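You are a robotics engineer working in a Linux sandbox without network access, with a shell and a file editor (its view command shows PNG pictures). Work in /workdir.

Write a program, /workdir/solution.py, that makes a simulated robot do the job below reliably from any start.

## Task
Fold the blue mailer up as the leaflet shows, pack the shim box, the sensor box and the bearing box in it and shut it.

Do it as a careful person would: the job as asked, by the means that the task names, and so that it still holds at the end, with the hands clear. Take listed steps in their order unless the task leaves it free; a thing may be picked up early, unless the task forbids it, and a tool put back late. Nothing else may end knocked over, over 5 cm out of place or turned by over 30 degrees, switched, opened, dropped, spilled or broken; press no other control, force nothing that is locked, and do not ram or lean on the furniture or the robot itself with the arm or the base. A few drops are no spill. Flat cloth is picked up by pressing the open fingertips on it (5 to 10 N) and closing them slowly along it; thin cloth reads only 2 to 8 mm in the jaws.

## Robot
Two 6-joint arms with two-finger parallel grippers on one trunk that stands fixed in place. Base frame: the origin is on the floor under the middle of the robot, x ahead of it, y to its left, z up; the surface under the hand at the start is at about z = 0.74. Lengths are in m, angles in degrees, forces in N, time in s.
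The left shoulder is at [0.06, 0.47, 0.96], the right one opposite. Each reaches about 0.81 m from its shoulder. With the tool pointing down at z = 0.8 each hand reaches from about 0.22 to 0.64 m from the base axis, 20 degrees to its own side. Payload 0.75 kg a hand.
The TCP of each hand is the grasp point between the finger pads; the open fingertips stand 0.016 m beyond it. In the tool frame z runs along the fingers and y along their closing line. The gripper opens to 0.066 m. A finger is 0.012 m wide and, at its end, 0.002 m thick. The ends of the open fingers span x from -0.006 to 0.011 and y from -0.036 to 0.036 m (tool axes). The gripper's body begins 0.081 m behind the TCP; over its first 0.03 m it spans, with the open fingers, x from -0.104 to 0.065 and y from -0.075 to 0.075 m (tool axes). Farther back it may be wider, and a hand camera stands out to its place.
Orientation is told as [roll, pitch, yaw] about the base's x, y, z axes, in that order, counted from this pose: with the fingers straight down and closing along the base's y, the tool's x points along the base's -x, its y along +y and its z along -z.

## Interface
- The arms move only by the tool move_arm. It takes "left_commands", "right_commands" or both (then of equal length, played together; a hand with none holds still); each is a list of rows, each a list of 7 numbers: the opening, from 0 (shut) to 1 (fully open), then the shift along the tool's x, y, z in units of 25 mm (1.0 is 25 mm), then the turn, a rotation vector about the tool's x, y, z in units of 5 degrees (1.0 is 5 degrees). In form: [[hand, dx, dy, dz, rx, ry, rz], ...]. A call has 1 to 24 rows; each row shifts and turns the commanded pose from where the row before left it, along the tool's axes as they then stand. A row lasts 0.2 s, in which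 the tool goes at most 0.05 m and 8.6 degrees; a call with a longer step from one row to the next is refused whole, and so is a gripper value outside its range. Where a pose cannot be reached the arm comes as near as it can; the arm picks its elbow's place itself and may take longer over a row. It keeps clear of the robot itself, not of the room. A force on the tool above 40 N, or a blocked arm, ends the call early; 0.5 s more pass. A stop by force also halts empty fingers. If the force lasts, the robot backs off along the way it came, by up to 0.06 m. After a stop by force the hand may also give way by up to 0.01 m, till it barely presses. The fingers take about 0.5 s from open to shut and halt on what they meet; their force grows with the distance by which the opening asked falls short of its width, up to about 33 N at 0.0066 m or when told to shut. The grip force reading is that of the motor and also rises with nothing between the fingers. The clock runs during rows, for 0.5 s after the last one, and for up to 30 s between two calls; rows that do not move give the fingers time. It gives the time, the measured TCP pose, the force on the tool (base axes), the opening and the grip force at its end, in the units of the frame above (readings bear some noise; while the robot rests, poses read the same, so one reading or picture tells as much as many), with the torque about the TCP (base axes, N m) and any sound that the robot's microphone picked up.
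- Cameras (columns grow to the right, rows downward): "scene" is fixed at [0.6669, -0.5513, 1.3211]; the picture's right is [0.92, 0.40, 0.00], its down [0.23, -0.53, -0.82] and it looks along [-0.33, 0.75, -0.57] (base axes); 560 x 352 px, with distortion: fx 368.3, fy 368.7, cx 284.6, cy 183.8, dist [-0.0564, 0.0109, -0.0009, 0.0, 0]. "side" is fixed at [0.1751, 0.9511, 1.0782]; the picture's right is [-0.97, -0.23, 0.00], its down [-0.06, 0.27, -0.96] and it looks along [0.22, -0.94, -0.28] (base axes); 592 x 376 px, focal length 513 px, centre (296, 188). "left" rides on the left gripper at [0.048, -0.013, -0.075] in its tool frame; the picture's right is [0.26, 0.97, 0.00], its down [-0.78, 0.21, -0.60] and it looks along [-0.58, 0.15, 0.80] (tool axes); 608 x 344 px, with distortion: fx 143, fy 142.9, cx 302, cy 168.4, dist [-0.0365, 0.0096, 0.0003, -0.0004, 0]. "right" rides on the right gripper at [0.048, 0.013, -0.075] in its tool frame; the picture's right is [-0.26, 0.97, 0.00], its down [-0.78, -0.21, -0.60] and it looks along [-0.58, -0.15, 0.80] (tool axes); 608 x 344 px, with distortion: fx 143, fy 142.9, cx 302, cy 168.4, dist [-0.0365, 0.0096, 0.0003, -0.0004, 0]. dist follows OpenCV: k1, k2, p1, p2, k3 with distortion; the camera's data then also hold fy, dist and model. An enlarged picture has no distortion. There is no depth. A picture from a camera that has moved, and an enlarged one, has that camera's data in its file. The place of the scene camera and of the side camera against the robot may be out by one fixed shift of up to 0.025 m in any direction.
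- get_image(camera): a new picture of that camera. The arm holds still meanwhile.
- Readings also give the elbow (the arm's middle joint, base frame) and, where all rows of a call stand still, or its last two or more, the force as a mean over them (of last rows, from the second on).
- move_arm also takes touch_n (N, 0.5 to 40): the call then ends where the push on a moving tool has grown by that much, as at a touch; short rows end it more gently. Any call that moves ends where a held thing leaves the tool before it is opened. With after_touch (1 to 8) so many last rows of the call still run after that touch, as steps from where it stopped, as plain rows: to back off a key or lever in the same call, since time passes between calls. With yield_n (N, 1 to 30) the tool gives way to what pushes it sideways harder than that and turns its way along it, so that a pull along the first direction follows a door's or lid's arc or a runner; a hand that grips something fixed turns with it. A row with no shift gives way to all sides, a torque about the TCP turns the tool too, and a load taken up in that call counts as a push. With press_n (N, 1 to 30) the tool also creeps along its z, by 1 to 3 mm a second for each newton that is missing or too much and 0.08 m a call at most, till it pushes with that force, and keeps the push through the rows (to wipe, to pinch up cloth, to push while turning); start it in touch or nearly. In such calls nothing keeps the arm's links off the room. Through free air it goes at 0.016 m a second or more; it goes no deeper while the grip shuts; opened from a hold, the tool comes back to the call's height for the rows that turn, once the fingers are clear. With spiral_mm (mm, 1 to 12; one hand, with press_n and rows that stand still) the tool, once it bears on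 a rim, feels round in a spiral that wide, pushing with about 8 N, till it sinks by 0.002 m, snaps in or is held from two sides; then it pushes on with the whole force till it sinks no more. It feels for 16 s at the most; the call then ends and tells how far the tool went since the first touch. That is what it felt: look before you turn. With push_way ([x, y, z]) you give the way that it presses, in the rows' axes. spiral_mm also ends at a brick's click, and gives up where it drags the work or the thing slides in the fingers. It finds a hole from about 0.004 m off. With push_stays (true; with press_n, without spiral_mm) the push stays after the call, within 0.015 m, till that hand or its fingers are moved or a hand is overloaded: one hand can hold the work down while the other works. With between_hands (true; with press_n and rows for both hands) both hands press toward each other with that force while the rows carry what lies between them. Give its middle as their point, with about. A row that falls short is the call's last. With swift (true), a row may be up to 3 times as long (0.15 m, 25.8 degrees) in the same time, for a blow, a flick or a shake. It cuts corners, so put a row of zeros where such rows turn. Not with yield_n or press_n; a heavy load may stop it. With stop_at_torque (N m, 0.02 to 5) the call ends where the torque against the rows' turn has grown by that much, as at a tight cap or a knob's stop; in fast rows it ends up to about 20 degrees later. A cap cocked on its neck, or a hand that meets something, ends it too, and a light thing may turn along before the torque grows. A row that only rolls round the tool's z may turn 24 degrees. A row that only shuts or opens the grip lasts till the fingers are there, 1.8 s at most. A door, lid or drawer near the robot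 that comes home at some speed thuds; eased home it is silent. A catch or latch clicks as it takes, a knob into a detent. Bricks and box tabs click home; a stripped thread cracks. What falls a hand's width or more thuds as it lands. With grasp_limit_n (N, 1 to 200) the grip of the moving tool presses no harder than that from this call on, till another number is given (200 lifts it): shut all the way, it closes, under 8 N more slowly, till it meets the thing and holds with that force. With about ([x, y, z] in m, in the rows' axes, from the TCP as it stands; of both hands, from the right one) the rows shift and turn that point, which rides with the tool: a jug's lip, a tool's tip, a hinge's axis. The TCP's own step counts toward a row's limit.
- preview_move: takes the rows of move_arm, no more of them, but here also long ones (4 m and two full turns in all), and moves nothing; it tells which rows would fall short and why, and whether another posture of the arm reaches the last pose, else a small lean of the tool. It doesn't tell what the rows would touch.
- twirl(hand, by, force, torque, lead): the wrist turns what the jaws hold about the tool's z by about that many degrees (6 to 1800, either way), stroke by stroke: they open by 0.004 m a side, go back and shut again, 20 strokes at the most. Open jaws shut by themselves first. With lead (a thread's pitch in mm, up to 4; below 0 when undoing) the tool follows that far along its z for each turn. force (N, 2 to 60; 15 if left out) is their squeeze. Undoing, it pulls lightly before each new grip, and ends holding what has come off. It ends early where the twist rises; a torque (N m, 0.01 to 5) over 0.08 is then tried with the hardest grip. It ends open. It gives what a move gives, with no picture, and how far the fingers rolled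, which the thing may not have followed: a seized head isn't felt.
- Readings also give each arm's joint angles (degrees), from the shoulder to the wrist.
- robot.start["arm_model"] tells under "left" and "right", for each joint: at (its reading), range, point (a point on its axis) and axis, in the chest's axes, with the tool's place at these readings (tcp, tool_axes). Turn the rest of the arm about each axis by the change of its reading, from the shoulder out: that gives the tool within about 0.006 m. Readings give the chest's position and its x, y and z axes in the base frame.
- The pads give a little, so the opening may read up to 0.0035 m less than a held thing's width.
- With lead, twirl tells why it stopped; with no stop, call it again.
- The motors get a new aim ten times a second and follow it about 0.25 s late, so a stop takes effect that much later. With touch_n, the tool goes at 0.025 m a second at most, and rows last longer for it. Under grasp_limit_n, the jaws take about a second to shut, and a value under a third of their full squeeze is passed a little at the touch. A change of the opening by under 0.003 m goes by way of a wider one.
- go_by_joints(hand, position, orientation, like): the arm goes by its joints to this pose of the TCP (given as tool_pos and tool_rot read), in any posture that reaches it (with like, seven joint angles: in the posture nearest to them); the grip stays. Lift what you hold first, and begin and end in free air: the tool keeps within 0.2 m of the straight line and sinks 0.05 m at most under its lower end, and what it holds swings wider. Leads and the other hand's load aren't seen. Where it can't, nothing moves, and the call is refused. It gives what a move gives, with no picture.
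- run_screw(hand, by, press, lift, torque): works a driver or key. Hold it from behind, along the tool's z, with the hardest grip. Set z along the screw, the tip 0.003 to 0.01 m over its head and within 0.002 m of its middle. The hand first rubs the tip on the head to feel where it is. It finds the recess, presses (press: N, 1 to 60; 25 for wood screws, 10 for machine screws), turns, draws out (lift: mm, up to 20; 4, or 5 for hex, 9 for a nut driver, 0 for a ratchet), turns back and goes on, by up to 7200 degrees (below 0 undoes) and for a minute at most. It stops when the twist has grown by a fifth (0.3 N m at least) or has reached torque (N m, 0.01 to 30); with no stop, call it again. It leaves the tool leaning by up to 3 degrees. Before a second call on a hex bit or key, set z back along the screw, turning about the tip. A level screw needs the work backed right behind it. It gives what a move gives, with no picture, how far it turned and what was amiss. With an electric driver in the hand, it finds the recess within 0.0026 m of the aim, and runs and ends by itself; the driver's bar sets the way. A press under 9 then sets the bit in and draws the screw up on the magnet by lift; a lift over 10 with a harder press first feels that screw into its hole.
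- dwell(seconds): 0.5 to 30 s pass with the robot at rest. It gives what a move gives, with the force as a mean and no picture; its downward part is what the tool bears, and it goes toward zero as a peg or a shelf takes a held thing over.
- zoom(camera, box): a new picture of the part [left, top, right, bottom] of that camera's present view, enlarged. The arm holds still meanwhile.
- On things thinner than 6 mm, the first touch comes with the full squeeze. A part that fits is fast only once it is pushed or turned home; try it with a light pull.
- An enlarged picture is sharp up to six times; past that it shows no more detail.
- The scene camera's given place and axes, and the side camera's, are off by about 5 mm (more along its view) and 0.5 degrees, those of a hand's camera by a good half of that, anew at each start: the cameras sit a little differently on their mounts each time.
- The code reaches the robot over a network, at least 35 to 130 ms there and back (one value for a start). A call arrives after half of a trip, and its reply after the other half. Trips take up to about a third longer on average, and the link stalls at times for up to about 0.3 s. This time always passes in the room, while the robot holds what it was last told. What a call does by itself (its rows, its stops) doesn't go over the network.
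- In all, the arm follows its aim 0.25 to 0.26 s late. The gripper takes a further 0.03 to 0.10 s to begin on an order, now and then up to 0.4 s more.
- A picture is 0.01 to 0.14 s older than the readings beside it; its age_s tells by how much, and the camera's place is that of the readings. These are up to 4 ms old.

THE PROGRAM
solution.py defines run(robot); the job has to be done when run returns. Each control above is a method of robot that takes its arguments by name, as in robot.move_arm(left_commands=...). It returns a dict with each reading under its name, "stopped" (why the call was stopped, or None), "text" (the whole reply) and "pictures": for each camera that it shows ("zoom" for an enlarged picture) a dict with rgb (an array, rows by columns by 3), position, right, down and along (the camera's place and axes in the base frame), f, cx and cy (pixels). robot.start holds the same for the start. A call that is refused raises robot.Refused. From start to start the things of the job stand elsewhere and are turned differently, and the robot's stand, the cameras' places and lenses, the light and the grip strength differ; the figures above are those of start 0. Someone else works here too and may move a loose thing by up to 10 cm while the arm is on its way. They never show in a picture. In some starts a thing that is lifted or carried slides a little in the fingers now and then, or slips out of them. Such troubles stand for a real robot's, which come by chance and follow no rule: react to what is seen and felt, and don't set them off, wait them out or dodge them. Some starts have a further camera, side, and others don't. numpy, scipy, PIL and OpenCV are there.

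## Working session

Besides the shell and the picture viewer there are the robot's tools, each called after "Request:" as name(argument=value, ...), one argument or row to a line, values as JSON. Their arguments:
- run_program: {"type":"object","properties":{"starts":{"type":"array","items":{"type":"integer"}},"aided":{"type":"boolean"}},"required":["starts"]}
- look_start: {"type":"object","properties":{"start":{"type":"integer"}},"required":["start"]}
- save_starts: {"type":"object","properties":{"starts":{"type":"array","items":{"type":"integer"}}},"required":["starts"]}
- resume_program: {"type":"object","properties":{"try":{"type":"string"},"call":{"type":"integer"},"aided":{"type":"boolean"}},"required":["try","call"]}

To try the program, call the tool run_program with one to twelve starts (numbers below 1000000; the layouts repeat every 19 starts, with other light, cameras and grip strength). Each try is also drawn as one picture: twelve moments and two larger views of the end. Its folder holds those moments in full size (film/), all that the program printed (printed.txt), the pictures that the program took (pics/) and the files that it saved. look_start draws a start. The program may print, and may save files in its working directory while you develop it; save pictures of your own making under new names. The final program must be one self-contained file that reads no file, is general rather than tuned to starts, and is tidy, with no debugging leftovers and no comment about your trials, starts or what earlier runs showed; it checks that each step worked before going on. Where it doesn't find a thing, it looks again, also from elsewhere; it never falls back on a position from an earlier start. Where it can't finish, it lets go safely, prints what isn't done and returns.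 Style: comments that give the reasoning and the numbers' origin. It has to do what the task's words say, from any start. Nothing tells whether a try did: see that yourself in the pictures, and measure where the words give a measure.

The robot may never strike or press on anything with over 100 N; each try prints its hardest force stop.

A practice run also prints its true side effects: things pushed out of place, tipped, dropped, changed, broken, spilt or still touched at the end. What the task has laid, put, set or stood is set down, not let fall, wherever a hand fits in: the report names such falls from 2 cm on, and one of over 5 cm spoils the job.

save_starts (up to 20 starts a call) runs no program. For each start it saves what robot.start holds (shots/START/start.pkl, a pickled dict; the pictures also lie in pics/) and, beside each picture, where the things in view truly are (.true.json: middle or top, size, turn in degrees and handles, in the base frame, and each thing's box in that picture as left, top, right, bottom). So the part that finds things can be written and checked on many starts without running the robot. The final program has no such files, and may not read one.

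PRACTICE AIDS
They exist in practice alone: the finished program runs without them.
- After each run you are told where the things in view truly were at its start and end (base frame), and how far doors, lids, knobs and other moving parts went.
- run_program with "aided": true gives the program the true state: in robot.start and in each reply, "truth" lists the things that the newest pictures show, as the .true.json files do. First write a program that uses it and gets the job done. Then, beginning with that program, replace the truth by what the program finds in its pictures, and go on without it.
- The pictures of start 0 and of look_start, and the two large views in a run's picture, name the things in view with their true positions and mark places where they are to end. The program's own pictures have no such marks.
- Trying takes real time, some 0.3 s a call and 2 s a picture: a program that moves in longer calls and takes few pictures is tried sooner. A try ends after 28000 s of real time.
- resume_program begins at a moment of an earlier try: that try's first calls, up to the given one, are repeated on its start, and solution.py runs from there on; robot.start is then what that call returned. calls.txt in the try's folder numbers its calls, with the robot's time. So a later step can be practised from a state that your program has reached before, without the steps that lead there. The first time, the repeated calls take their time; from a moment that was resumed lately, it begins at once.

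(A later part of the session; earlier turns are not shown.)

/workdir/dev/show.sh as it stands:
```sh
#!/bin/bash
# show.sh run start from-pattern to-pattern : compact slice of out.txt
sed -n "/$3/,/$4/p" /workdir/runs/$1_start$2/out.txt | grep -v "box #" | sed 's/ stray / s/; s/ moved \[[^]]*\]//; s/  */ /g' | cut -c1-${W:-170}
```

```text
Done: the right ears in
Done: the left wall latched
Done: the right wall latched
Done: the shim box packed
Done: the sensor box packed
Done: the bearing box packed
Done: the left lid wing folded
Done: the right lid wing folded
Done: the lid shut

start 39: the program ran to its end; ended at 1121 s after 575 calls; force stops 1, the hardest at 41 N; side effects: none; picture: runs/079_start39/film.png
truly, at the start (base frame, m): blue mailer middle [0.298, -0.024, 0.741], turned -61.0 degrees; shim box middle [0.337, 0.45, 0.748], turned 135.0 degrees; blue mailer inside top [0.301, -0.022, 0.743], turned -61.0 degrees; sensor box middle [0.496, 0.313, 0.748], turned 99.0 degrees; bearing box middle [0.226, -0.379, 0.748], turned 143.0 degrees; blue mailer right outer wall middle [0.36, -0.138, 0.741], turned to -0.0 degrees (shut 90.0, open 0.0); blue mailer right back ear middle [0.433, -0.081, 0.741], turned to 0.0 degrees (shut 90.0, open 0.0); blue mailer right wall top middle [0.379, -0.173, 0.741], turned to 0.0 degrees (shut 90.0, open 0.0); blue mailer back wall middle [0.379, 0.021, 0.741], turned to -0.0 degrees (shut 90.0, open 0.0); blue mailer right front ear middle [0.272, -0.169, 0.741], turned to -0.0 degrees (shut 90.0, open 0.0); blue mailer front wall middle [0.216, -0.068, 0.741], turned to -0.0 degrees (shut 90.0, open 0.0); blue mailer left lid wing middle [0.407, 0.16, 0.741], turned to 0.0 degrees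 (shut 90.0, open 0.0); blue mailer right inner wall middle [0.398, -0.207, 0.741], turned to 0.0 degrees (shut 90.0, open 0.0); blue mailer left back ear middle [0.323, 0.121, 0.741], turned to 0.0 degrees (shut 90.0, open 0.0); blue mailer right lid wing middle [0.511, -0.032, 0.741], turned to 0.0 degrees (shut 90.0, open 0.0); blue mailer lid middle [0.46, 0.065, 0.741], turned to -0.0 degrees (shut 90.0, open 0.0)
truly, at the end (base frame, m): blue mailer middle [0.393, 0.014, 0.741], turned -95.0 degrees; shim box middle [0.394, 0.013, 0.751], turned -6.0 degrees; blue mailer inside top [0.397, 0.013, 0.743], turned -95.0 degrees; sensor box middle [0.383, 0.015, 0.767], turned -95.0 degrees; bearing box middle [0.385, 0.016, 0.784], turned -4.0 degrees; blue mailer left wall top middle [0.401, 0.104, 0.815], turned to 79.3 degrees (shut 90.0, open 0.0); blue mailer right wall top middle [0.385, -0.076, 0.815], turned to 80.2 degrees (shut 90.0, open 0.0); blue mailer left front ear middle [0.366, 0.107, 0.779], turned to 89.7 degrees (shut 90.0, open 0.0); blue mailer left outer wall middle [0.401, 0.107, 0.778], turned to 89.7 degrees (shut 90.0, open 0.0); blue mailer left inner wall middle [0.401, 0.1, 0.78], turned to 100.1 degrees (shut 90.0, open 0.0); blue mailer left lid wing middle [0.404, 0.089, 0.786], turned to 102.2 degrees (shut 90.0, open 0.0); blue mailer right front ear middle [0.349, -0.073, 0.779], turned to 89.8 degrees (shut 90.0, open 0.0); blue mailer right outer wall middle [0.385, -0.079, 0.778], turned to 89.7 degrees (shut 90.0, open 0.0); blue mailer right inner wall middle [0.385, -0.072, 0.78], turned to 99.2 degrees (shut 90.0, open 0.0); blue mailer left back ear middle [0.433, 0.101, 0.777], turned to 89.5 degrees (shut 90.0,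 open 0.0); blue mailer right lid wing middle [0.391, -0.063, 0.786], turned to 102.0 degrees (shut 90.0, open 0.0)
truly, parts that move: blue mailer right outer wall turns from 90 (shut) to 0 (open) degrees: -0 at the start, -0 to 91.8 on the way, 89.7 at the end; blue mailer right back ear turns from 90 (shut) to 0 (open) degrees: 0 at the start, -20.1 to 172 on the way, 89.5 at the end; blue mailer right wall top turns from 90 (shut) to 0 (open) degrees: 0 at the start, 0 to 90 on the way, 80.2 at the end; blue mailer back wall turns from 90 (shut) to 0 (open) degrees: -0 at the start, -0 to 149.5 on the way, 89 at the end; blue mailer right front ear turns from 90 (shut) to 0 (open) degrees: -0 at the start, -35.1 to 172 on the way, 89.8 at the end; blue mailer front wall turns from 90 (shut) to 0 (open) degrees: -0 at the start, -0 to 148.8 on the way, 82.9 at the end; blue mailer left lid wing turns from 90 (shut) to 0 (open) degrees: 0 at the start, -11.1 to 172 on the way, 102.2 at the end; blue mailer right inner wall turns from 90 (shut) to 0 (open) degrees: 0 at the start, -0.1 to 109.1 on the way, 99.2 at the end
Done: the back wall raised
Done: the back wall upright
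Done: the front wall raised
Done: the front wall upright
Done: the left ears in
Done: the right ears in
Done: the left wall latched
Done: the right wall latched
Done: the shim box packed
Done: the sensor box packed
Done: the bearing box packed
Done: the left lid wing folded
Done: the right lid wing folded
Done: the lid shut

start 40: the program ran to its end; ended at 1121 s after 600 calls; force stops 0; side effects: none; picture: runs/079_start40/film.png
truly, at the start (base frame, m): blue mailer middle [0.242, 0.035, 0.741], turned -90.0 degrees; shim box middle [0.231, 0.36, 0.748], turned 98.0 degrees; blue mailer inside top [0.246, 0.035, 0.743], turned -90.0 degrees; sensor box middle [0.465, 0.265, 0.748], turned 146.0 degrees; bearing box middle [0.4, -0.411, 0.748], turned -59.0 degrees; blue mailer right back ear middle [0.334, -0.079, 0.741], turned to 0.0 degrees (shut 90.0, open 0.0); blue mailer right lid wing middle [0.427, -0.072, 0.741], turned to 0.0 degrees (shut 90.0, open 0.0); blue mailer right outer wall middle [0.243, -0.095, 0.741], turned to -0.0 degrees (shut 90.0, open 0.0); blue mailer right wall top middle [0.243, -0.135, 0.741], turned to 0.0 degrees (shut 90.0, open 0.0); blue mailer back wall middle [0.335, 0.036, 0.741], turned to -0.0 degrees (shut 90.0, open 0.0); blue mailer right inner wall middle [0.244, -0.174, 0.741], turned to 0.0 degrees (shut 90.0, open 0.0); blue mailer left lid wing middle [0.425, 0.146, 0.741], turned to 0.0 degrees (shut 90.0, open 0.0); blue mailer lid middle [0.426, 0.037, 0.741], turned to -0.0 degrees (shut 90.0, open 0.0); blue mailer left back ear middle [0.332, 0.151, 0.741], turned to 0.0 degrees (shut 90.0, open 0.0); blue mailer left inner wall middle [0.24, 0.244, 0.741], turned to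 0.0 degrees (shut 90.0, open 0.0); blue mailer left wall top middle [0.24, 0.205, 0.741], turned to 0.0 degrees (shut 90.0, open 0.0)
truly, at the end (base frame, m): blue mailer middle [0.403, 0.007, 0.741], turned -96.0 degrees; shim box middle [0.407, 0.008, 0.751], turned -6.0 degrees; sensor box middle [0.398, 0.008, 0.767], turned -95.0 degrees; bearing box middle [0.395, 0.01, 0.784], turned 175.0 degrees; blue mailer left wall top middle [0.412, 0.097, 0.815], turned to 80.5 degrees (shut 90.0, open 0.0); blue mailer right wall top middle [0.394, -0.082, 0.815], turned to 80.9 degrees (shut 90.0, open 0.0); blue mailer left front ear middle [0.377, 0.101, 0.779], turned to 89.8 degrees (shut 90.0, open 0.0); blue mailer left outer wall middle [0.413, 0.1, 0.778], turned to 89.7 degrees (shut 90.0, open 0.0); blue mailer right outer wall middle [0.393, -0.086, 0.778], turned to 89.7 degrees (shut 90.0, open 0.0); blue mailer right front ear middle [0.358, -0.078, 0.779], turned to 89.8 degrees (shut 90.0, open 0.0); blue mailer left inner wall middle [0.412, 0.093, 0.78], turned to 98.9 degrees (shut 90.0, open 0.0); blue mailer right inner wall middle [0.394, -0.079, 0.78], turned to 98.5 degrees (shut 90.0, open 0.0); blue mailer left lid wing middle [0.415, 0.083, 0.786], turned to 102.2 degrees (shut 90.0, open 0.0); blue mailer right back ear middle [0.425, -0.085, 0.777], turned to 89.5 degrees (shut 90.0, open 0.0); blue mailer left back ear middle [0.444, 0.094, 0.777], turned to 89.5 degrees (shut 90.0, open 0.0); blue mailer lid middle [0.405, 0.007, 0.812], turned to 92.9 degrees (shut 90.0, open 0.0)
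truly, parts that move: blue mailer right back ear turns from 90 (shut) to 0 (open) degrees: 0 at the start, -19.9 to 172 on the way, 89.5 at the end; blue mailer right lid wing turns from 90 (shut) to 0 (open) degrees: 0 at the start, -0.9 to 172 on the way, 102.2 at the end; blue mailer right outer wall turns from 90 (shut) to 0 (open) degrees: -0 at the start, -0 to 91.4 on the way, 89.7 at the end; blue mailer right wall top turns from 90 (shut) to 0 (open) degrees: 0 at the start, -0.1 to 94.7 on the way, 80.9 at the end; blue mailer back wall turns from 90 (shut) to 0 (open) degrees: -0 at the start, -0 to 149.5 on the way, 89.6 at the end; blue mailer right inner wall turns from 90 (shut) to 0 (open) degrees: 0 at the start, -0.1 to 110.6 on the way, 98.5 at the end; blue mailer left lid wing turns from 90 (shut) to 0 (open) degrees: 0 at the start, -11.8 to 172 on the way, 102.2 at the end; blue mailer lid turns from 90 (shut) to 0 (open) degrees: -0 at the start, -32.7 to 92.9 on the way, 92.9 at the end
Done: the back wall raised
Done: the back wall upright
Done: the front wall raised
Done: the front wall upright
Done: the left ears in
Done: the right ears in
Done: the left wall latched
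Done: the right wall latched
Done: the shim box packed
Done: the sensor box packed
Done: the bearing box packed
Done: the left lid wing folded
Done: the right lid wing folded
Done: the lid shut

start 41: the program ran to its end; ended at 1098 s after 580 calls; force stops 0; side effects: none; picture: runs/079_start41/film.png
truly, at the start (base frame, m): blue mailer middle [0.298, 0.039, 0.741], turned -104.0 degrees; shim box middle [0.271, 0.462, 0.748], turned -147.0 degrees; blue mailer inside top [0.301, 0.038, 0.743], turned -104.0 degrees; sensor box middle [0.504, 0.224, 0.748], turned -7.0 degrees; bearing box middle [0.38, -0.288, 0.748], turned 25.0 degrees; blue mailer left inner wall middle [0.349, 0.242, 0.741], turned to 0.0 degrees (shut 90.0, open 0.0); blue mailer left wall top middle [0.339, 0.204, 0.741], turned to 0.0 degrees (shut 90.0, open 0.0); blue mailer right outer wall middle [0.266, -0.087, 0.741], turned to -0.0 degrees (shut 90.0, open 0.0); blue mailer left outer wall middle [0.329, 0.165, 0.741], turned to -0.0 degrees (shut 90.0, open 0.0); blue mailer right wall top middle [0.256, -0.126, 0.741], turned to 0.0 degrees (shut 90.0, open 0.0); blue mailer right back ear middle [0.358, -0.095, 0.741], turned to 0.0 degrees (shut 90.0, open 0.0); blue mailer left back ear middle [0.415, 0.128, 0.741], turned to 0.0 degrees (shut 90.0, open 0.0); blue mailer right front ear middle [0.18, -0.05, 0.741], turned to -0.0 degrees (shut 90.0, open 0.0); blue mailer back wall middle [0.388, 0.016, 0.741], turned to -0.0 degrees (shut 90.0, open 0.0); blue mailer right inner wall middle [0.246, -0.164, 0.741], turned to 0.0 degrees (shut 90.0, open 0.0); blue mailer front wall middle [0.208, 0.062, 0.741], turned to -0.0 degrees (shut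 90.0, open 0.0)
truly, at the end (base frame, m): blue mailer middle [0.4, 0.007, 0.741], turned -93.0 degrees; shim box middle [0.406, 0.009, 0.751], turned -2.0 degrees; blue mailer inside top [0.404, 0.007, 0.743], turned -93.0 degrees; sensor box middle [0.394, 0.009, 0.767], turned 87.0 degrees; bearing box middle [0.394, 0.008, 0.784], turned 177.0 degrees; blue mailer left wall top middle [0.405, 0.097, 0.815], turned to 79.8 degrees (shut 90.0, open 0.0); blue mailer right wall top middle [0.395, -0.083, 0.815], turned to 80.7 degrees (shut 90.0, open 0.0); blue mailer left front ear middle [0.37, 0.099, 0.779], turned to 89.8 degrees (shut 90.0, open 0.0); blue mailer left outer wall middle [0.406, 0.101, 0.778], turned to 89.7 degrees (shut 90.0, open 0.0); blue mailer left inner wall middle [0.405, 0.094, 0.78], turned to 99.6 degrees (shut 90.0, open 0.0); blue mailer right front ear middle [0.36, -0.08, 0.779], turned to 89.9 degrees (shut 90.0, open 0.0); blue mailer left lid wing middle [0.407, 0.083, 0.786], turned to 102.2 degrees (shut 90.0, open 0.0); blue mailer right outer wall middle [0.395, -0.086, 0.778], turned to 89.7 degrees (shut 90.0, open 0.0); blue mailer right inner wall middle [0.396, -0.079, 0.78], turned to 98.6 degrees (shut 90.0, open 0.0); blue mailer left back ear middle [0.436, 0.096, 0.776], turned to 89.5 degrees (shut 90.0, open 0.0); blue mailer right lid wing middle [0.399, -0.069, 0.786], turned to 101.9 degrees (shut 90.0, open 0.0)
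truly, parts that move: blue mailer left inner wall turns from 90 (shut) to 0 (open) degrees: 0 at the start, -0.1 to 109.7 on the way, 99.6 at the end; blue mailer left wall top turns from 90 (shut) to 0 (open) degrees: 0 at the start, 0 to 89.6 on the way, 79.8 at the end; blue mailer right outer wall turns from 90 (shut) to 0 (open) degrees: -0 at the start, -0 to 91.5 on the way, 89.7 at the end; blue mailer left outer wall turns from 90 (shut) to 0 (open) degrees: -0 at the start, -0.1 to 91.5 on the way, 89.7 at the end; blue mailer right wall top turns from 90 (shut) to 0 (open) degrees: 0 at the start, -0.1 to 93.3 on the way, 80.7 at the end; blue mailer right back ear turns from 90 (shut) to 0 (open) degrees: 0 at the start, -19.1 to 172 on the way, 89.6 at the end; blue mailer left back ear turns from 90 (shut) to 0 (open) degrees: 0 at the start, -33.7 to 172 on the way, 89.5 at the end; blue mailer right front ear turns from 90 (shut) to 0 (open) degrees: -0 at the start, -33.3 to 172 on the way, 89.9 at the end
Done: the back wall raised
Done: the back wall upright
Done: the front wall raised
Done: the front wall upright
Done: the left ears in
Done: the right ears in
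Done: the left wall latched
Done: the right wall latched
Done: the shim box packed
Done: the sensor box packed
Done: the bearing box packed
Done: the left lid wing folded
Done: the right lid wing folded
Done: the lid shut

start 42: the program ran to its end; ended at 1195 s after 651 calls; force stops 0; side effects: none; picture: runs/079_start42/film.png
truly, at the start (base frame, m): blue mailer middle [0.326, 0.052, 0.741], turned -102.0 degrees; shim box middle [0.288, 0.431, 0.748], turned 56.0 degrees; blue mailer inside top [0.33, 0.052, 0.743], turned -102.0 degrees; sensor box middle [0.512, 0.355, 0.748], turned 133.0 degrees; bearing box middle [0.477, -0.179, 0.748], turned 53.0 degrees; blue mailer left inner wall middle [0.368, 0.257, 0.741], turned to 0.0 degrees (shut 90.0, open 0.0); blue mailer left wall top middle [0.36, 0.219, 0.741], turned to 0.0 degrees (shut 90.0, open 0.0); blue mailer right outer wall middle [0.3, -0.075, 0.741], turned to -0.0 degrees (shut 90.0, open 0.0); blue mailer left outer wall middle [0.352, 0.18, 0.741], turned to -0.0 degrees (shut 90.0, open 0.0); blue mailer right wall top middle [0.291, -0.114, 0.741], turned to 0.0 degrees (shut 90.0, open 0.0); blue mailer right front ear middle [0.213, -0.042, 0.741], turned to -0.0 degrees (shut 90.0, open 0.0); blue mailer left back ear middle [0.439, 0.147, 0.741], turned to 0.0 degrees (shut 90.0, open 0.0); blue mailer right inner wall middle [0.283, -0.152, 0.741], turned to 0.0 degrees (shut 90.0, open 0.0); blue mailer right back ear middle [0.392, -0.079, 0.741], turned to 0.0 degrees (shut 90.0, open 0.0); blue mailer front wall middle [0.235, 0.071, 0.741], turned to -0.0 degrees (shut 90.0, open 0.0); blue mailer left front ear middle [0.259, 0.184, 0.741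], turned to -0.0 degrees (shut 90.0, open 0.0)
truly, at the end (base frame, m): blue mailer middle [0.399, 0.006, 0.741], turned -96.0 degrees; shim box middle [0.402, 0.004, 0.751], turned 174.0 degrees; blue mailer inside top [0.403, 0.005, 0.743], turned -96.0 degrees; sensor box middle [0.391, 0.004, 0.767], turned -95.0 degrees; bearing box middle [0.391, 0.002, 0.784], turned 174.0 degrees; blue mailer left wall top middle [0.409, 0.095, 0.815], turned to 79.3 degrees (shut 90.0, open 0.0); blue mailer right wall top middle [0.39, -0.084, 0.815], turned to 79.9 degrees (shut 90.0, open 0.0); blue mailer left front ear middle [0.374, 0.099, 0.779], turned to 89.8 degrees (shut 90.0, open 0.0); blue mailer left outer wall middle [0.409, 0.099, 0.778], turned to 89.7 degrees (shut 90.0, open 0.0); blue mailer left inner wall middle [0.409, 0.092, 0.78], turned to 100.0 degrees (shut 90.0, open 0.0); blue mailer left lid wing middle [0.412, 0.081, 0.786], turned to 102.2 degrees (shut 90.0, open 0.0); blue mailer right outer wall middle [0.39, -0.087, 0.778], turned to 89.7 degrees (shut 90.0, open 0.0); blue mailer right front ear middle [0.354, -0.08, 0.779], turned to 89.8 degrees (shut 90.0, open 0.0); blue mailer right inner wall middle [0.39, -0.08, 0.78], turned to 99.4 degrees (shut 90.0, open 0.0); blue mailer left back ear middle [0.441, 0.092, 0.777], turned to 89.5 degrees (shut 90.0, open 0.0); blue mailer right lid wing middle [0.396, -0.071, 0.786], turned to 101.8 degrees (shut 90.0, open 0.0)
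truly, parts that move: blue mailer left inner wall turns from 90 (shut) to 0 (open) degrees: 0 at the start, -0.7 to 110.7 on the way, 100 at the end; blue mailer left wall top turns from 90 (shut) to 0 (open) degrees: 0 at the start, -0.6 to 88.3 on the way, 79.3 at the end; blue mailer right outer wall turns from 90 (shut) to 0 (open) degrees: -0 at the start, -0 to 92.1 on the way, 89.7 at the end; blue mailer left outer wall turns from 90 (shut) to 0 (open) degrees: -0 at the start, -0 to 92 on the way, 89.7 at the end; blue mailer right wall top turns from 90 (shut) to 0 (open) degrees: 0 at the start, -0.8 to 89.3 on the way, 79.9 at the end; blue mailer right front ear turns from 90 (shut) to 0 (open) degrees: -0 at the start, -34.9 to 172 on the way, 89.8 at the end; blue mailer left back ear turns from 90 (shut) to 0 (open) degrees: 0 at the start, -34.3 to 172 on the way, 89.5 at the end; blue mailer right inner wall turns from 90 (shut) to 0 (open) degrees: 0 at the start, -0.9 to 109.7 on the way, 99.4 at the end
Done: the back wall raised
Done: the back wall upright
Done: the front wall raised
Done: the front wall upright
Done: the left ears in
Done: the right ears in
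Done: the left wall latched
Done: the right wall latched
Done: the shim box packed
Done: the sensor box packed
Done: the bearing box packed
Done: the left lid wing folded
Done: the right lid wing folded
Done: the lid shut

start 43: the program ran to its end; ended at 1098 s after 593 calls; force stops 0; side effects: none; picture: runs/079_start43/film.png
truly, at the start (base frame, m): blue mailer middle [0.325, -0.038, 0.741], turned -90.0 degrees; shim box middle [0.286, 0.31, 0.748], turned -30.0 degrees; blue mailer inside top [0.329, -0.038, 0.743], turned -90.0 degrees; sensor box middle [0.487, 0.288, 0.748], turned -142.0 degrees; bearing box middle [0.262, -0.357, 0.748], turned -35.0 degrees; blue mailer left inner wall middle [0.324, 0.171, 0.741], turned to 0.0 degrees (shut 90.0, open 0.0); blue mailer left wall top middle [0.324, 0.132, 0.741], turned to 0.0 degrees (shut 90.0, open 0.0); blue mailer left outer wall middle [0.324, 0.092, 0.741], turned to -0.0 degrees (shut 90.0, open 0.0); blue mailer left back ear middle [0.416, 0.078, 0.741], turned to 0.0 degrees (shut 90.0, open 0.0); blue mailer front wall middle [0.233, -0.039, 0.741], turned to -0.0 degrees (shut 90.0, open 0.0); blue mailer right front ear middle [0.235, -0.154, 0.741], turned to -0.0 degrees (shut 90.0, open 0.0); blue mailer left front ear middle [0.233, 0.076, 0.741], turned to -0.0 degrees (shut 90.0, open 0.0); blue mailer right outer wall middle [0.326, -0.168, 0.741], turned to -0.0 degrees (shut 90.0, open 0.0); blue mailer left lid wing middle [0.508, 0.073, 0.741], turned to 0.0 degrees (shut 90.0, open 0.0); blue mailer right wall top middle [0.327, -0.208, 0.741], turned to 0.0 degrees (shut 90.0, open 0.0); blue mailer back wall middle [0.418, -0.037, 0.741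], turned to -0.0 degrees (shut 90.0, open 0.0)
truly, at the end (base frame, m): blue mailer middle [0.392, -0.002, 0.741], turned -92.0 degrees; shim box middle [0.396, -0.002, 0.751], turned 178.0 degrees; blue mailer inside top [0.396, -0.002, 0.743], turned -92.0 degrees; sensor box middle [0.385, -0.004, 0.767], turned -92.0 degrees; bearing box middle [0.385, -0.001, 0.784], turned 178.0 degrees; blue mailer left wall top middle [0.395, 0.088, 0.815], turned to 79.9 degrees (shut 90.0, open 0.0); blue mailer right wall top middle [0.39, -0.092, 0.815], turned to 79.5 degrees (shut 90.0, open 0.0); blue mailer left front ear middle [0.36, 0.089, 0.779], turned to 89.8 degrees (shut 90.0, open 0.0); blue mailer left outer wall middle [0.395, 0.091, 0.778], turned to 89.7 degrees (shut 90.0, open 0.0); blue mailer right front ear middle [0.354, -0.091, 0.779], turned to 89.8 degrees (shut 90.0, open 0.0); blue mailer right outer wall middle [0.39, -0.095, 0.778], turned to 89.7 degrees (shut 90.0, open 0.0); blue mailer left inner wall middle [0.395, 0.084, 0.78], turned to 99.5 degrees (shut 90.0, open 0.0); blue mailer right inner wall middle [0.39, -0.088, 0.78], turned to 99.8 degrees (shut 90.0, open 0.0); blue mailer left lid wing middle [0.399, 0.074, 0.786], turned to 102.0 degrees (shut 90.0, open 0.0); blue mailer right lid wing middle [0.394, -0.079, 0.786], turned to 101.9 degrees (shut 90.0, open 0.0); blue mailer right back ear middle [0.421, -0.093, 0.777], turned to 89.5 degrees (shut 90.0, open 0.0)
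truly, parts that move: blue mailer left inner wall turns from 90 (shut) to 0 (open) degrees: 0 at the start, -0.1 to 110.6 on the way, 99.5 at the end; blue mailer left wall top turns from 90 (shut) to 0 (open) degrees: 0 at the start, 0 to 92.9 on the way, 79.9 at the end; blue mailer left outer wall turns from 90 (shut) to 0 (open) degrees: -0 at the start, -0.1 to 91.6 on the way, 89.7 at the end; blue mailer left back ear turns from 90 (shut) to 0 (open) degrees: 0 at the start, -28.8 to 172 on the way, 89.5 at the end; blue mailer front wall turns from 90 (shut) to 0 (open) degrees: -0 at the start, -0 to 148 on the way, 82.9 at the end; blue mailer right front ear turns from 90 (shut) to 0 (open) degrees: -0 at the start, -31.6 to 172 on the way, 89.8 at the end; blue mailer left front ear turns from 90 (shut) to 0 (open) degrees: -0 at the start, -27.2 to 172 on the way, 89.8 at the end; blue mailer right outer wall turns from 90 (shut) to 0 (open) degrees: -0 at the start, -0 to 91.5 on the way, 89.7 at the end
Done: the back wall raised
Done: the back wall upright
Done: the front wall raised
Done: the front wall upright
Done: the left ears in
Done: the right ears in
Done: the left wall latched
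Done: the right wall latched
Done: the shim box packed
Done: the sensor box packed
Done: the bearing box packed
Done: the left lid wing folded
Done: the right lid wing folded
Done: the lid shut

start 44: the program ran to its end; ended at 1138 s after 603 calls; force stops 1, the hardest at 40 N; side effects: none; picture: runs/079_start44/film.png
truly, at the start (base frame, m): blue mailer middle [0.28, 0.01, 0.741], turned -52.0 degrees; shim box middle [0.302, 0.397, 0.748], turned -137.0 degrees; blue mailer inside top [0.283, 0.012, 0.743], turned -52.0 degrees; sensor box middle [0.461, 0.358, 0.748], turned -9.0 degrees; bearing box middle [0.351, -0.33, 0.748], turned -135.0 degrees; blue mailer right outer wall middle [0.36, -0.092, 0.741], turned to -0.0 degrees (shut 90.0, open 0.0); blue mailer right wall top middle [0.385, -0.124, 0.741], turned to 0.0 degrees (shut 90.0, open 0.0); blue mailer right back ear middle [0.423, -0.024, 0.741], turned to 0.0 degrees (shut 90.0, open 0.0); blue mailer right front ear middle [0.279, -0.137, 0.741], turned to -0.0 degrees (shut 90.0, open 0.0); blue mailer tuck flap middle [0.493, 0.178, 0.741], turned to -0.0 degrees (shut 90.0, open 0.0); blue mailer right inner wall middle [0.409, -0.155, 0.741], turned to 0.0 degrees (shut 90.0, open 0.0); blue mailer left lid wing middle [0.357, 0.209, 0.741], turned to 0.0 degrees (shut 90.0, open 0.0); blue mailer back wall middle [0.353, 0.067, 0.741], turned to -0.0 degrees (shut 90.0, open 0.0); blue mailer front wall middle [0.207, -0.048, 0.741], turned to -0.0 degrees (shut 90.0, open 0.0); blue mailer lid middle [0.425, 0.124, 0.741], turned to -0.0 degrees (shut 90.0, open 0.0); blue mailer right lid wing middle [0.492, 0.038, 0.741], turned to 0.0 degrees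 (shut 90.0, open 0.0)
truly, at the end (base frame, m): blue mailer middle [0.395, 0.007, 0.741], turned -86.0 degrees; shim box middle [0.4, 0.006, 0.751], turned 5.0 degrees; blue mailer inside top [0.399, 0.007, 0.743], turned -86.0 degrees; sensor box middle [0.387, 0.007, 0.767], turned 93.0 degrees; blue mailer left wall top middle [0.389, 0.097, 0.815], turned to 79.5 degrees (shut 90.0, open 0.0); blue mailer right wall top middle [0.402, -0.083, 0.815], turned to 79.5 degrees (shut 90.0, open 0.0); blue mailer left front ear middle [0.353, 0.094, 0.779], turned to 89.7 degrees (shut 90.0, open 0.0); blue mailer left outer wall middle [0.389, 0.1, 0.778], turned to 89.7 degrees (shut 90.0, open 0.0); blue mailer right front ear middle [0.366, -0.086, 0.779], turned to 89.7 degrees (shut 90.0, open 0.0); blue mailer right outer wall middle [0.402, -0.087, 0.778], turned to 89.7 degrees (shut 90.0, open 0.0); blue mailer left inner wall middle [0.389, 0.093, 0.78], turned to 99.8 degrees (shut 90.0, open 0.0); blue mailer right inner wall middle [0.401, -0.08, 0.78], turned to 99.8 degrees (shut 90.0, open 0.0); blue mailer left lid wing middle [0.396, 0.083, 0.786], turned to 102.2 degrees (shut 90.0, open 0.0); blue mailer right lid wing middle [0.407, -0.069, 0.786], turned to 102.0 degrees (shut 90.0, open 0.0); blue mailer right back ear middle [0.434, -0.081, 0.778], turned to 89.5 degrees (shut 90.0, open 0.0); blue mailer left back ear middle [0.422, 0.099, 0.778], turned to 89.5 degrees (shut 90.0, open 0.0)
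truly, parts that move: blue mailer right outer wall turns from 90 (shut) to 0 (open) degrees: -0 at the start, -0.1 to 91.6 on the way, 89.7 at the end; blue mailer right wall top turns from 90 (shut) to 0 (open) degrees: 0 at the start, -1.6 to 87.5 on the way, 79.5 at the end; blue mailer right back ear turns from 90 (shut) to 0 (open) degrees: 0 at the start, -15.8 to 172 on the way, 89.5 at the end; blue mailer right front ear turns from 90 (shut) to 0 (open) degrees: -0 at the start, -32.8 to 171.6 on the way, 89.7 at the end; blue mailer tuck flap turns from 90 (shut) to 0 (open) degrees: -0 at the start, -0.7 to 103.1 on the way, 84.4 at the end; blue mailer right inner wall turns from 90 (shut) to 0 (open) degrees: 0 at the start, -0.1 to 107.1 on the way, 99.8 at the end; blue mailer left lid wing turns from 90 (shut) to 0 (open) degrees: 0 at the start, -12.2 to 172 on the way, 102.2 at the end; blue mailer back wall turns from 90 (shut) to 0 (open) degrees: -0 at the start, -0 to 148 on the way, 87.6 at the end
Done: the back wall raised
Done: the back wall upright
Done: the front wall raised
Done: the front wall upright
Done: the left ears in
Done: the right ears in
Done: the left wall latched
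Done: the right wall latched
Done: the shim box packed
Done: the sensor box packed
Done: the bearing box packed
Done: the left lid wing folded
Done: the right lid wing folded
Done: the lid shut

start 46: the program ran to its end; ended at 1118 s after 611 calls; force stops 0; side effects: none; picture: runs/079_start46/film.png
truly, at the start (base frame, m): blue mailer middle [0.263, 0.025, 0.741], turned -97.0 degrees; shim box middle [0.214, 0.327, 0.748], turned -70.0 degrees; blue mailer inside top [0.267, 0.025, 0.743], turned -97.0 degrees; sensor box middle [0.433, 0.343, 0.748], turned -59.0 degrees; bearing box middle [0.274, -0.344, 0.748], turned -130.0 degrees; blue mailer right back ear middle [0.341, -0.1, 0.741], turned to 0.0 degrees (shut 90.0, open 0.0); blue mailer right outer wall middle [0.249, -0.104, 0.741], turned to -0.0 degrees (shut 90.0, open 0.0); blue mailer right lid wing middle [0.434, -0.104, 0.741], turned to 0.0 degrees (shut 90.0, open 0.0); blue mailer right wall top middle [0.244, -0.143, 0.741], turned to 0.0 degrees (shut 90.0, open 0.0); blue mailer back wall middle [0.356, 0.015, 0.741], turned to -0.0 degrees (shut 90.0, open 0.0); blue mailer left inner wall middle [0.287, 0.233, 0.741], turned to 0.0 degrees (shut 90.0, open 0.0); blue mailer right inner wall middle [0.24, -0.182, 0.741], turned to 0.0 degrees (shut 90.0, open 0.0); blue mailer lid middle [0.447, 0.004, 0.741], turned to -0.0 degrees (shut 90.0, open 0.0); blue mailer left wall top middle [0.283, 0.194, 0.741], turned to 0.0 degrees (shut 90.0, open 0.0); blue mailer left back ear middle [0.367, 0.129, 0.741], turned to 0.0 degrees (shut 90.0, open 0.0); blue mailer left outer wall middle [0.278, 0.154, 0.741], turned to -0.0 degrees (shut 90.0, open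 0.0)
truly, at the end (base frame, m): blue mailer middle [0.393, 0.005, 0.741], turned -93.0 degrees; shim box middle [0.398, 0.007, 0.751], turned 177.0 degrees; blue mailer inside top [0.397, 0.005, 0.743], turned -93.0 degrees; sensor box middle [0.384, 0.007, 0.767], turned 88.0 degrees; bearing box middle [0.384, 0.006, 0.784], turned -3.0 degrees; blue mailer right wall top middle [0.388, -0.085, 0.815], turned to 80.6 degrees (shut 90.0, open 0.0); blue mailer left wall top middle [0.397, 0.096, 0.815], turned to 80.7 degrees (shut 90.0, open 0.0); blue mailer right front ear middle [0.353, -0.083, 0.779], turned to 89.5 degrees (shut 90.0, open 0.0); blue mailer left front ear middle [0.362, 0.097, 0.779], turned to 89.5 degrees (shut 90.0, open 0.0); blue mailer right outer wall middle [0.388, -0.088, 0.778], turned to 89.7 degrees (shut 90.0, open 0.0); blue mailer left outer wall middle [0.397, 0.099, 0.778], turned to 89.7 degrees (shut 90.0, open 0.0); blue mailer right inner wall middle [0.388, -0.081, 0.78], turned to 98.7 degrees (shut 90.0, open 0.0); blue mailer left inner wall middle [0.397, 0.092, 0.78], turned to 98.7 degrees (shut 90.0, open 0.0); blue mailer right lid wing middle [0.394, -0.071, 0.786], turned to 102.0 degrees (shut 90.0, open 0.0); blue mailer left lid wing middle [0.402, 0.081, 0.786], turned to 102.1 degrees (shut 90.0, open 0.0); blue mailer right back ear middle [0.42, -0.086, 0.777], turned to 89.5 degrees (shut 90.0, open 0.0)
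truly, parts that move: blue mailer right back ear turns from 90 (shut) to 0 (open) degrees: 0 at the start, -16.1 to 172 on the way, 89.5 at the end; blue mailer right outer wall turns from 90 (shut) to 0 (open) degrees: -0 at the start, -0 to 91.8 on the way, 89.7 at the end; blue mailer right lid wing turns from 90 (shut) to 0 (open) degrees: 0 at the start, 0 to 172 on the way, 102 at the end; blue mailer right wall top turns from 90 (shut) to 0 (open) degrees: 0 at the start, -1 to 90.8 on the way, 80.6 at the end; blue mailer back wall turns from 90 (shut) to 0 (open) degrees: -0 at the start, -0 to 148.3 on the way, 88.2 at the end; blue mailer left inner wall turns from 90 (shut) to 0 (open) degrees: 0 at the start, -0.2 to 109.9 on the way, 98.7 at the end; blue mailer right inner wall turns from 90 (shut) to 0 (open) degrees: 0 at the start, 0 to 110 on the way, 98.7 at the end; blue mailer lid turns from 90 (shut) to 0 (open) degrees: -0 at the start, -32.5 to 94.2 on the way, 94.2 at the end
Done: the back wall raised
Done: the back wall upright
Done: the front wall raised
Done: the front wall upright
Done: the left ears in
Done: the right ears in
Done: the left wall latched
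Done: the right wall latched
Done: the shim box packed
Done: the sensor box packed
Done: the bearing box packed
Done: the left lid wing folded
Done: the right lid wing folded
Done: the lid shut
```

```bash
cd /workdir; W=160 dev/show.sh 079 35 "STAGE the left lid wing" "Traceback" | cut -c1-170 | head -40; echo; grep -E "box #|MISHAP|STAGE.*(raised|packed)|picked" runs/079_start37/out.txt | cut -c1-130; tail -1 runs/079_start44/out.txt; grep -B4 -A3 MISHAP runs/079_start36/out.txt | cut -c1-200
```

```text
STAGE the left lid wing folded (0) #526 t951 at(412,10,0)
 holding 1.8 #530 t964 l[-30 205 148] e[-1 -2 2] r[71 -38 205] e[-1 4 1] M(399,12,2 y0 t1) B=85 lid=0 tuck=1 Lwing=1 Rwing=1
 swept #535 t978 l[21 81 132] e[1 0 -1] r[73 -37 206] e[2 3 0] M(394,10,2 y2 t1) B=85 lid=-2 tuck=2 Lwing=96 Rwing=1
 held gap 10 #537 t988 l[66 43 132] e[4 2 3] r[75 -36 207] e[0 6 -1] M(395,8,2 y1 t2) B=86 lid=-4 tuck=4 Lwing=172 Rwing=1
 folded #539 t993 l[58 205 173] e[-2 -2 3] r[73 -37 207] e[3 3 -1] M(393,10,3 y1 t2) B=86 lid=-4 tuck=3 Lwing=102 Rwing=1
 seen #544 s0.22 met 572 err [-0.3 0.9 -0.2] Ltop81:-9 Lin98:+4 Rtop80:-11 Rin99:+5
STAGE the right lid wing folded (0) #544 t1003 at(401,6,0)
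 holding 1.8 #548 t1015 l[69 41 204] e[-3 -4 2] r[-26 -198 152] e[0 2 -2] M(392,11,1 y2 t0) B=86 lid=1 tuck=0 Lwing=102 Rwing=1
 swept #553 t1029 l[70 40 205] e[1 -2 2] r[21 -79 133] e[-2 2 -1] M(385,12,1 y0 t1) B=86 lid=0 tuck=1 Lwing=102 Rwing=100
 held gap 9 #555 t1040 l[73 40 205] e[-2 -6 2] r[63 -40 134] e[2 -1 1] M(388,14,1 y2 t1) B=86 lid=-2 tuck=2 Lwing=102 Rwing=172
 folded #557 t1045 l[70 40 205] e[2 -2 1] r[51 -201 175] e[-1 1 1] M(385,11,2 y1 t1) B=86 lid=-1 tuck=2 Lwing=102 Rwing=102
 seen #562 s0.25 met 590 err [-0.4 0.8 -0.2] Lwing102:-4 Ltop81:-9 Lin98:+4 Rtop80:-11 Rin99:+5
 seen #565 s0.21 met 621 err [-0.4 1.1 -0.1] Lwing102:-11 Ltop81:-9 Lin98:+4 Rwing102:-13 Rtop80:-11 Rin99:+5
 seen #568 s0.27 met 573 err [-0.5 0.8 -0.1] Lwing102:-12 Ltop81:-9 Lin98:+4 Rwing102:-14 Rtop80:-11 Rin99:+5
 seen #571 s0.19 met 729 err [-0.5 1.2 -0.4] Lwing102:-13 Ltop81:-9 Lin98:+4 Rwing102:-18 Rtop80:-11 Rin99:+5
 seen #574 s0.28 met 564 err [-0.2 0.2 -0.3] Lwing102:-14 Ltop81:-9 Lin98:+4 Rwing102:-19 Rtop80:-11 Rin99:+5
Traceback (most recent call last):

STAGE the back wall raised (0) #28 t35 at(314,-27,-17)
  box #33 bear 0.81 (438,-356,84) err (-2 0 -2)
  picked gap 49.4 #38 t46 l[-105 359 219] e[2 -1 0] r[213 -279 30] e[1 1 1] M(314,-28,0 y-17 t0) B=0 lid=0
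  box #46 sens 0.95 (444,292,47) err (0 2 0)
  picked gap 0.0 #52 t67 l[33 344 7] e[-2 0 0] r[246 -358 110] e[-3 0 -4] M(314,-28,0 y-17 t0) Lbe=0
  box #55 sens 0.00 (367,458,-168) err (-168 194 -42)
  box #57 sens 0.00 (124,360,-29) err (-411 97 -83)
MISHAP #57 the right hand cannot reach [ 656. -239.  864.] in park:1626 find_box:1556 travel:772
STAGE the back wall raised (1) #67 t94 at(314,-26,-17)
  box #72 shim 0.79 (278,218,13) err (0 1 0)
  picked gap 51.5 #78 t107 l[-108 225 29] e[1 -1 1] r[-38 -204 150] e[3 4 0] M(314,-28,0 y-17 t0) Lbe=0
STAGE the front wall raised (0) #179 t286 at(400,7,1)
STAGE the shim box packed (0) #497 t860 at(417,4,-3)
  box #499 shim 0.86 (290,381,-0) err (0 2 -0)
  picked gap 51.5 #506 t873 l[-147 370 29] e[0 0 0] r[-37 -203 151] e[0 1 -1] M(417,4,0 y-3 t0) F=84 B=84 lid=-15
  box #513 shim 0.38 (424,3,174) err (-0 -1 -3)
STAGE the sensor box packed (0) #517 t893 at(417,4,-3)
MISHAP #517 the right hand cannot reach [ 644. -190.  880.] in pack:1678 find_box:1556 travel:772
STAGE the sensor box packed (1) #527 t912 at(417,4,-3)
MISHAP #527 the right hand cannot reach [ 644. -190.  880.] in pack:1678 find_box:1556 travel:772
STAGE the sensor box packed (2) #536 t929 at(417,4,-3)
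MISHAP #536 the right hand cannot reach [ 644. -191.  880.] in pack:1678 find_box:1556 travel:772
STAGE the sensor box packed (3) #545 t946 at(417,4,-3)
  boxes [('shim', [5, -1, 11], 1, 0), ('sens', [-8, 1, 27], 89, 0), ('bear', [-7, 1, 44], 0, 0)]
  seen #208 stray 0.03 met 482 moved [0 1 0] err [0.2 0.3 0. ] 
STAGE the front wall upright (0) #208 t340 at(407,5,-1)
  box #213 shim 0.78 (293,364,31) err (-0 -1 -1)
   [219] TEXT left hand out of reach, approached as far as the arm can: row 10 (row 10: the arm would me
MISHAP #219 a move was stopped: out of reach in overbend:1190 fork_in:1127 travel:772
  at #219 t355 l[-222 237 68] e[0 0 0] r[26 -83 5] e[0 0 0] M(402,3,0 y0 t0) F=44 Lfe=14
  seen #230 stray 0.03 met 504 moved [-17 -37  -1] err [-0.5 -0.  -0.1] 
  seen #233 stray 0.03 met 512 moved [0 0 0] err [-0.3  0.4 -0.1] 
```

```bash
cd /workdir && grep -H "STAGE.*([1-3])" runs/079_*/out.txt | cut -c10-80; for s in 34 35 36 38 39 40 41 42 43 44 46; do echo -n "$s: "; grep -A1 "^  set gap" runs/079_start$s/out.txt | grep "box #" | tail -3 | sed -E 's/.*#[0-9]+ //; s/\([0-9,-]*\) err//' | tr '\n' ' '; grep "^  paused" runs/079_start$s/out.txt | grep -oE "B=[0-9]+|be=[0-9]+" | tr '\n' ' ' | sed 's/B=//g; s/ be=/\//g'; echo; done
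```

```text
start36/out.txt:STAGE the front wall upright (1) #233 t382 at(389,-31,-
start37/out.txt:STAGE the back wall raised (1) #67 t94 at(314,-26,-17)
start37/out.txt:STAGE the sensor box packed (1) #527 t912 at(417,4,-3)
start37/out.txt:STAGE the sensor box packed (2) #536 t929 at(417,4,-3)
start37/out.txt:STAGE the sensor box packed (3) #545 t946 at(417,4,-3)
34: shim 0.28  (-2 3 0) sens 0.42  (0 0 0) bear 0.26  (-0 -8 15) 87/33 87/51 91/35 92/51 
35: shim 0.16  (-40 -1 4) sens 0.48  (-0 0 -0) bear 0.25  (0 -1 -1) 91/39 91/55 92/40 92/58 
36: shim 0.36  (-1 -0 -4) sens 0.36  (0 -0 1) bear 0.22  (-0 -2 0) 87/38 87/54 86/34 86/49 
38: shim 0.36  (-4 -1 0) sens 0.36  (-1 0 -1) bear 0.21  (0 -1 0) 84/44 84/59 87/37 88/51 
39: shim 0.34  (-3 1 -4) sens 0.46  (1 -1 0) bear 0.21  (-2 -3 1) 86/36 86/53 89/38 89/52 
40: shim 0.39  (1 5 7) sens 0.08  (1 0 0) bear 0.14  (-1 -1 -0) 88/39 93/49 87/37 87/53 
41: shim 0.27  (-2 1 1) sens 0.49  (-1 1 1) bear 0.23  (4 -4 52) 86/40 87/55 88/34 88/50 
42: shim 0.24  (-3 -2 2) sens 0.45  (-0 -0 0) bear 0.25  (3 -5 38) 86/40 86/55 92/38 92/56 
43: shim 0.25  (31 -1 0) sens 0.51  (-1 0 1) bear 0.24  (-0 -1 1) 85/42 85/57 90/33 92/48 
44: shim 0.37  (-1 3 1) sens 0.51  (0 -0 0) bear 0.23  (-1 -2 39) 85/40 85/57 87/38 87/54 
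46: shim 0.31  (8 -3 -0) sens 0.49  (-0 -0 0) bear 0.21  (-3 -0 1) 84/39 84/54 89/38 89/54 
```

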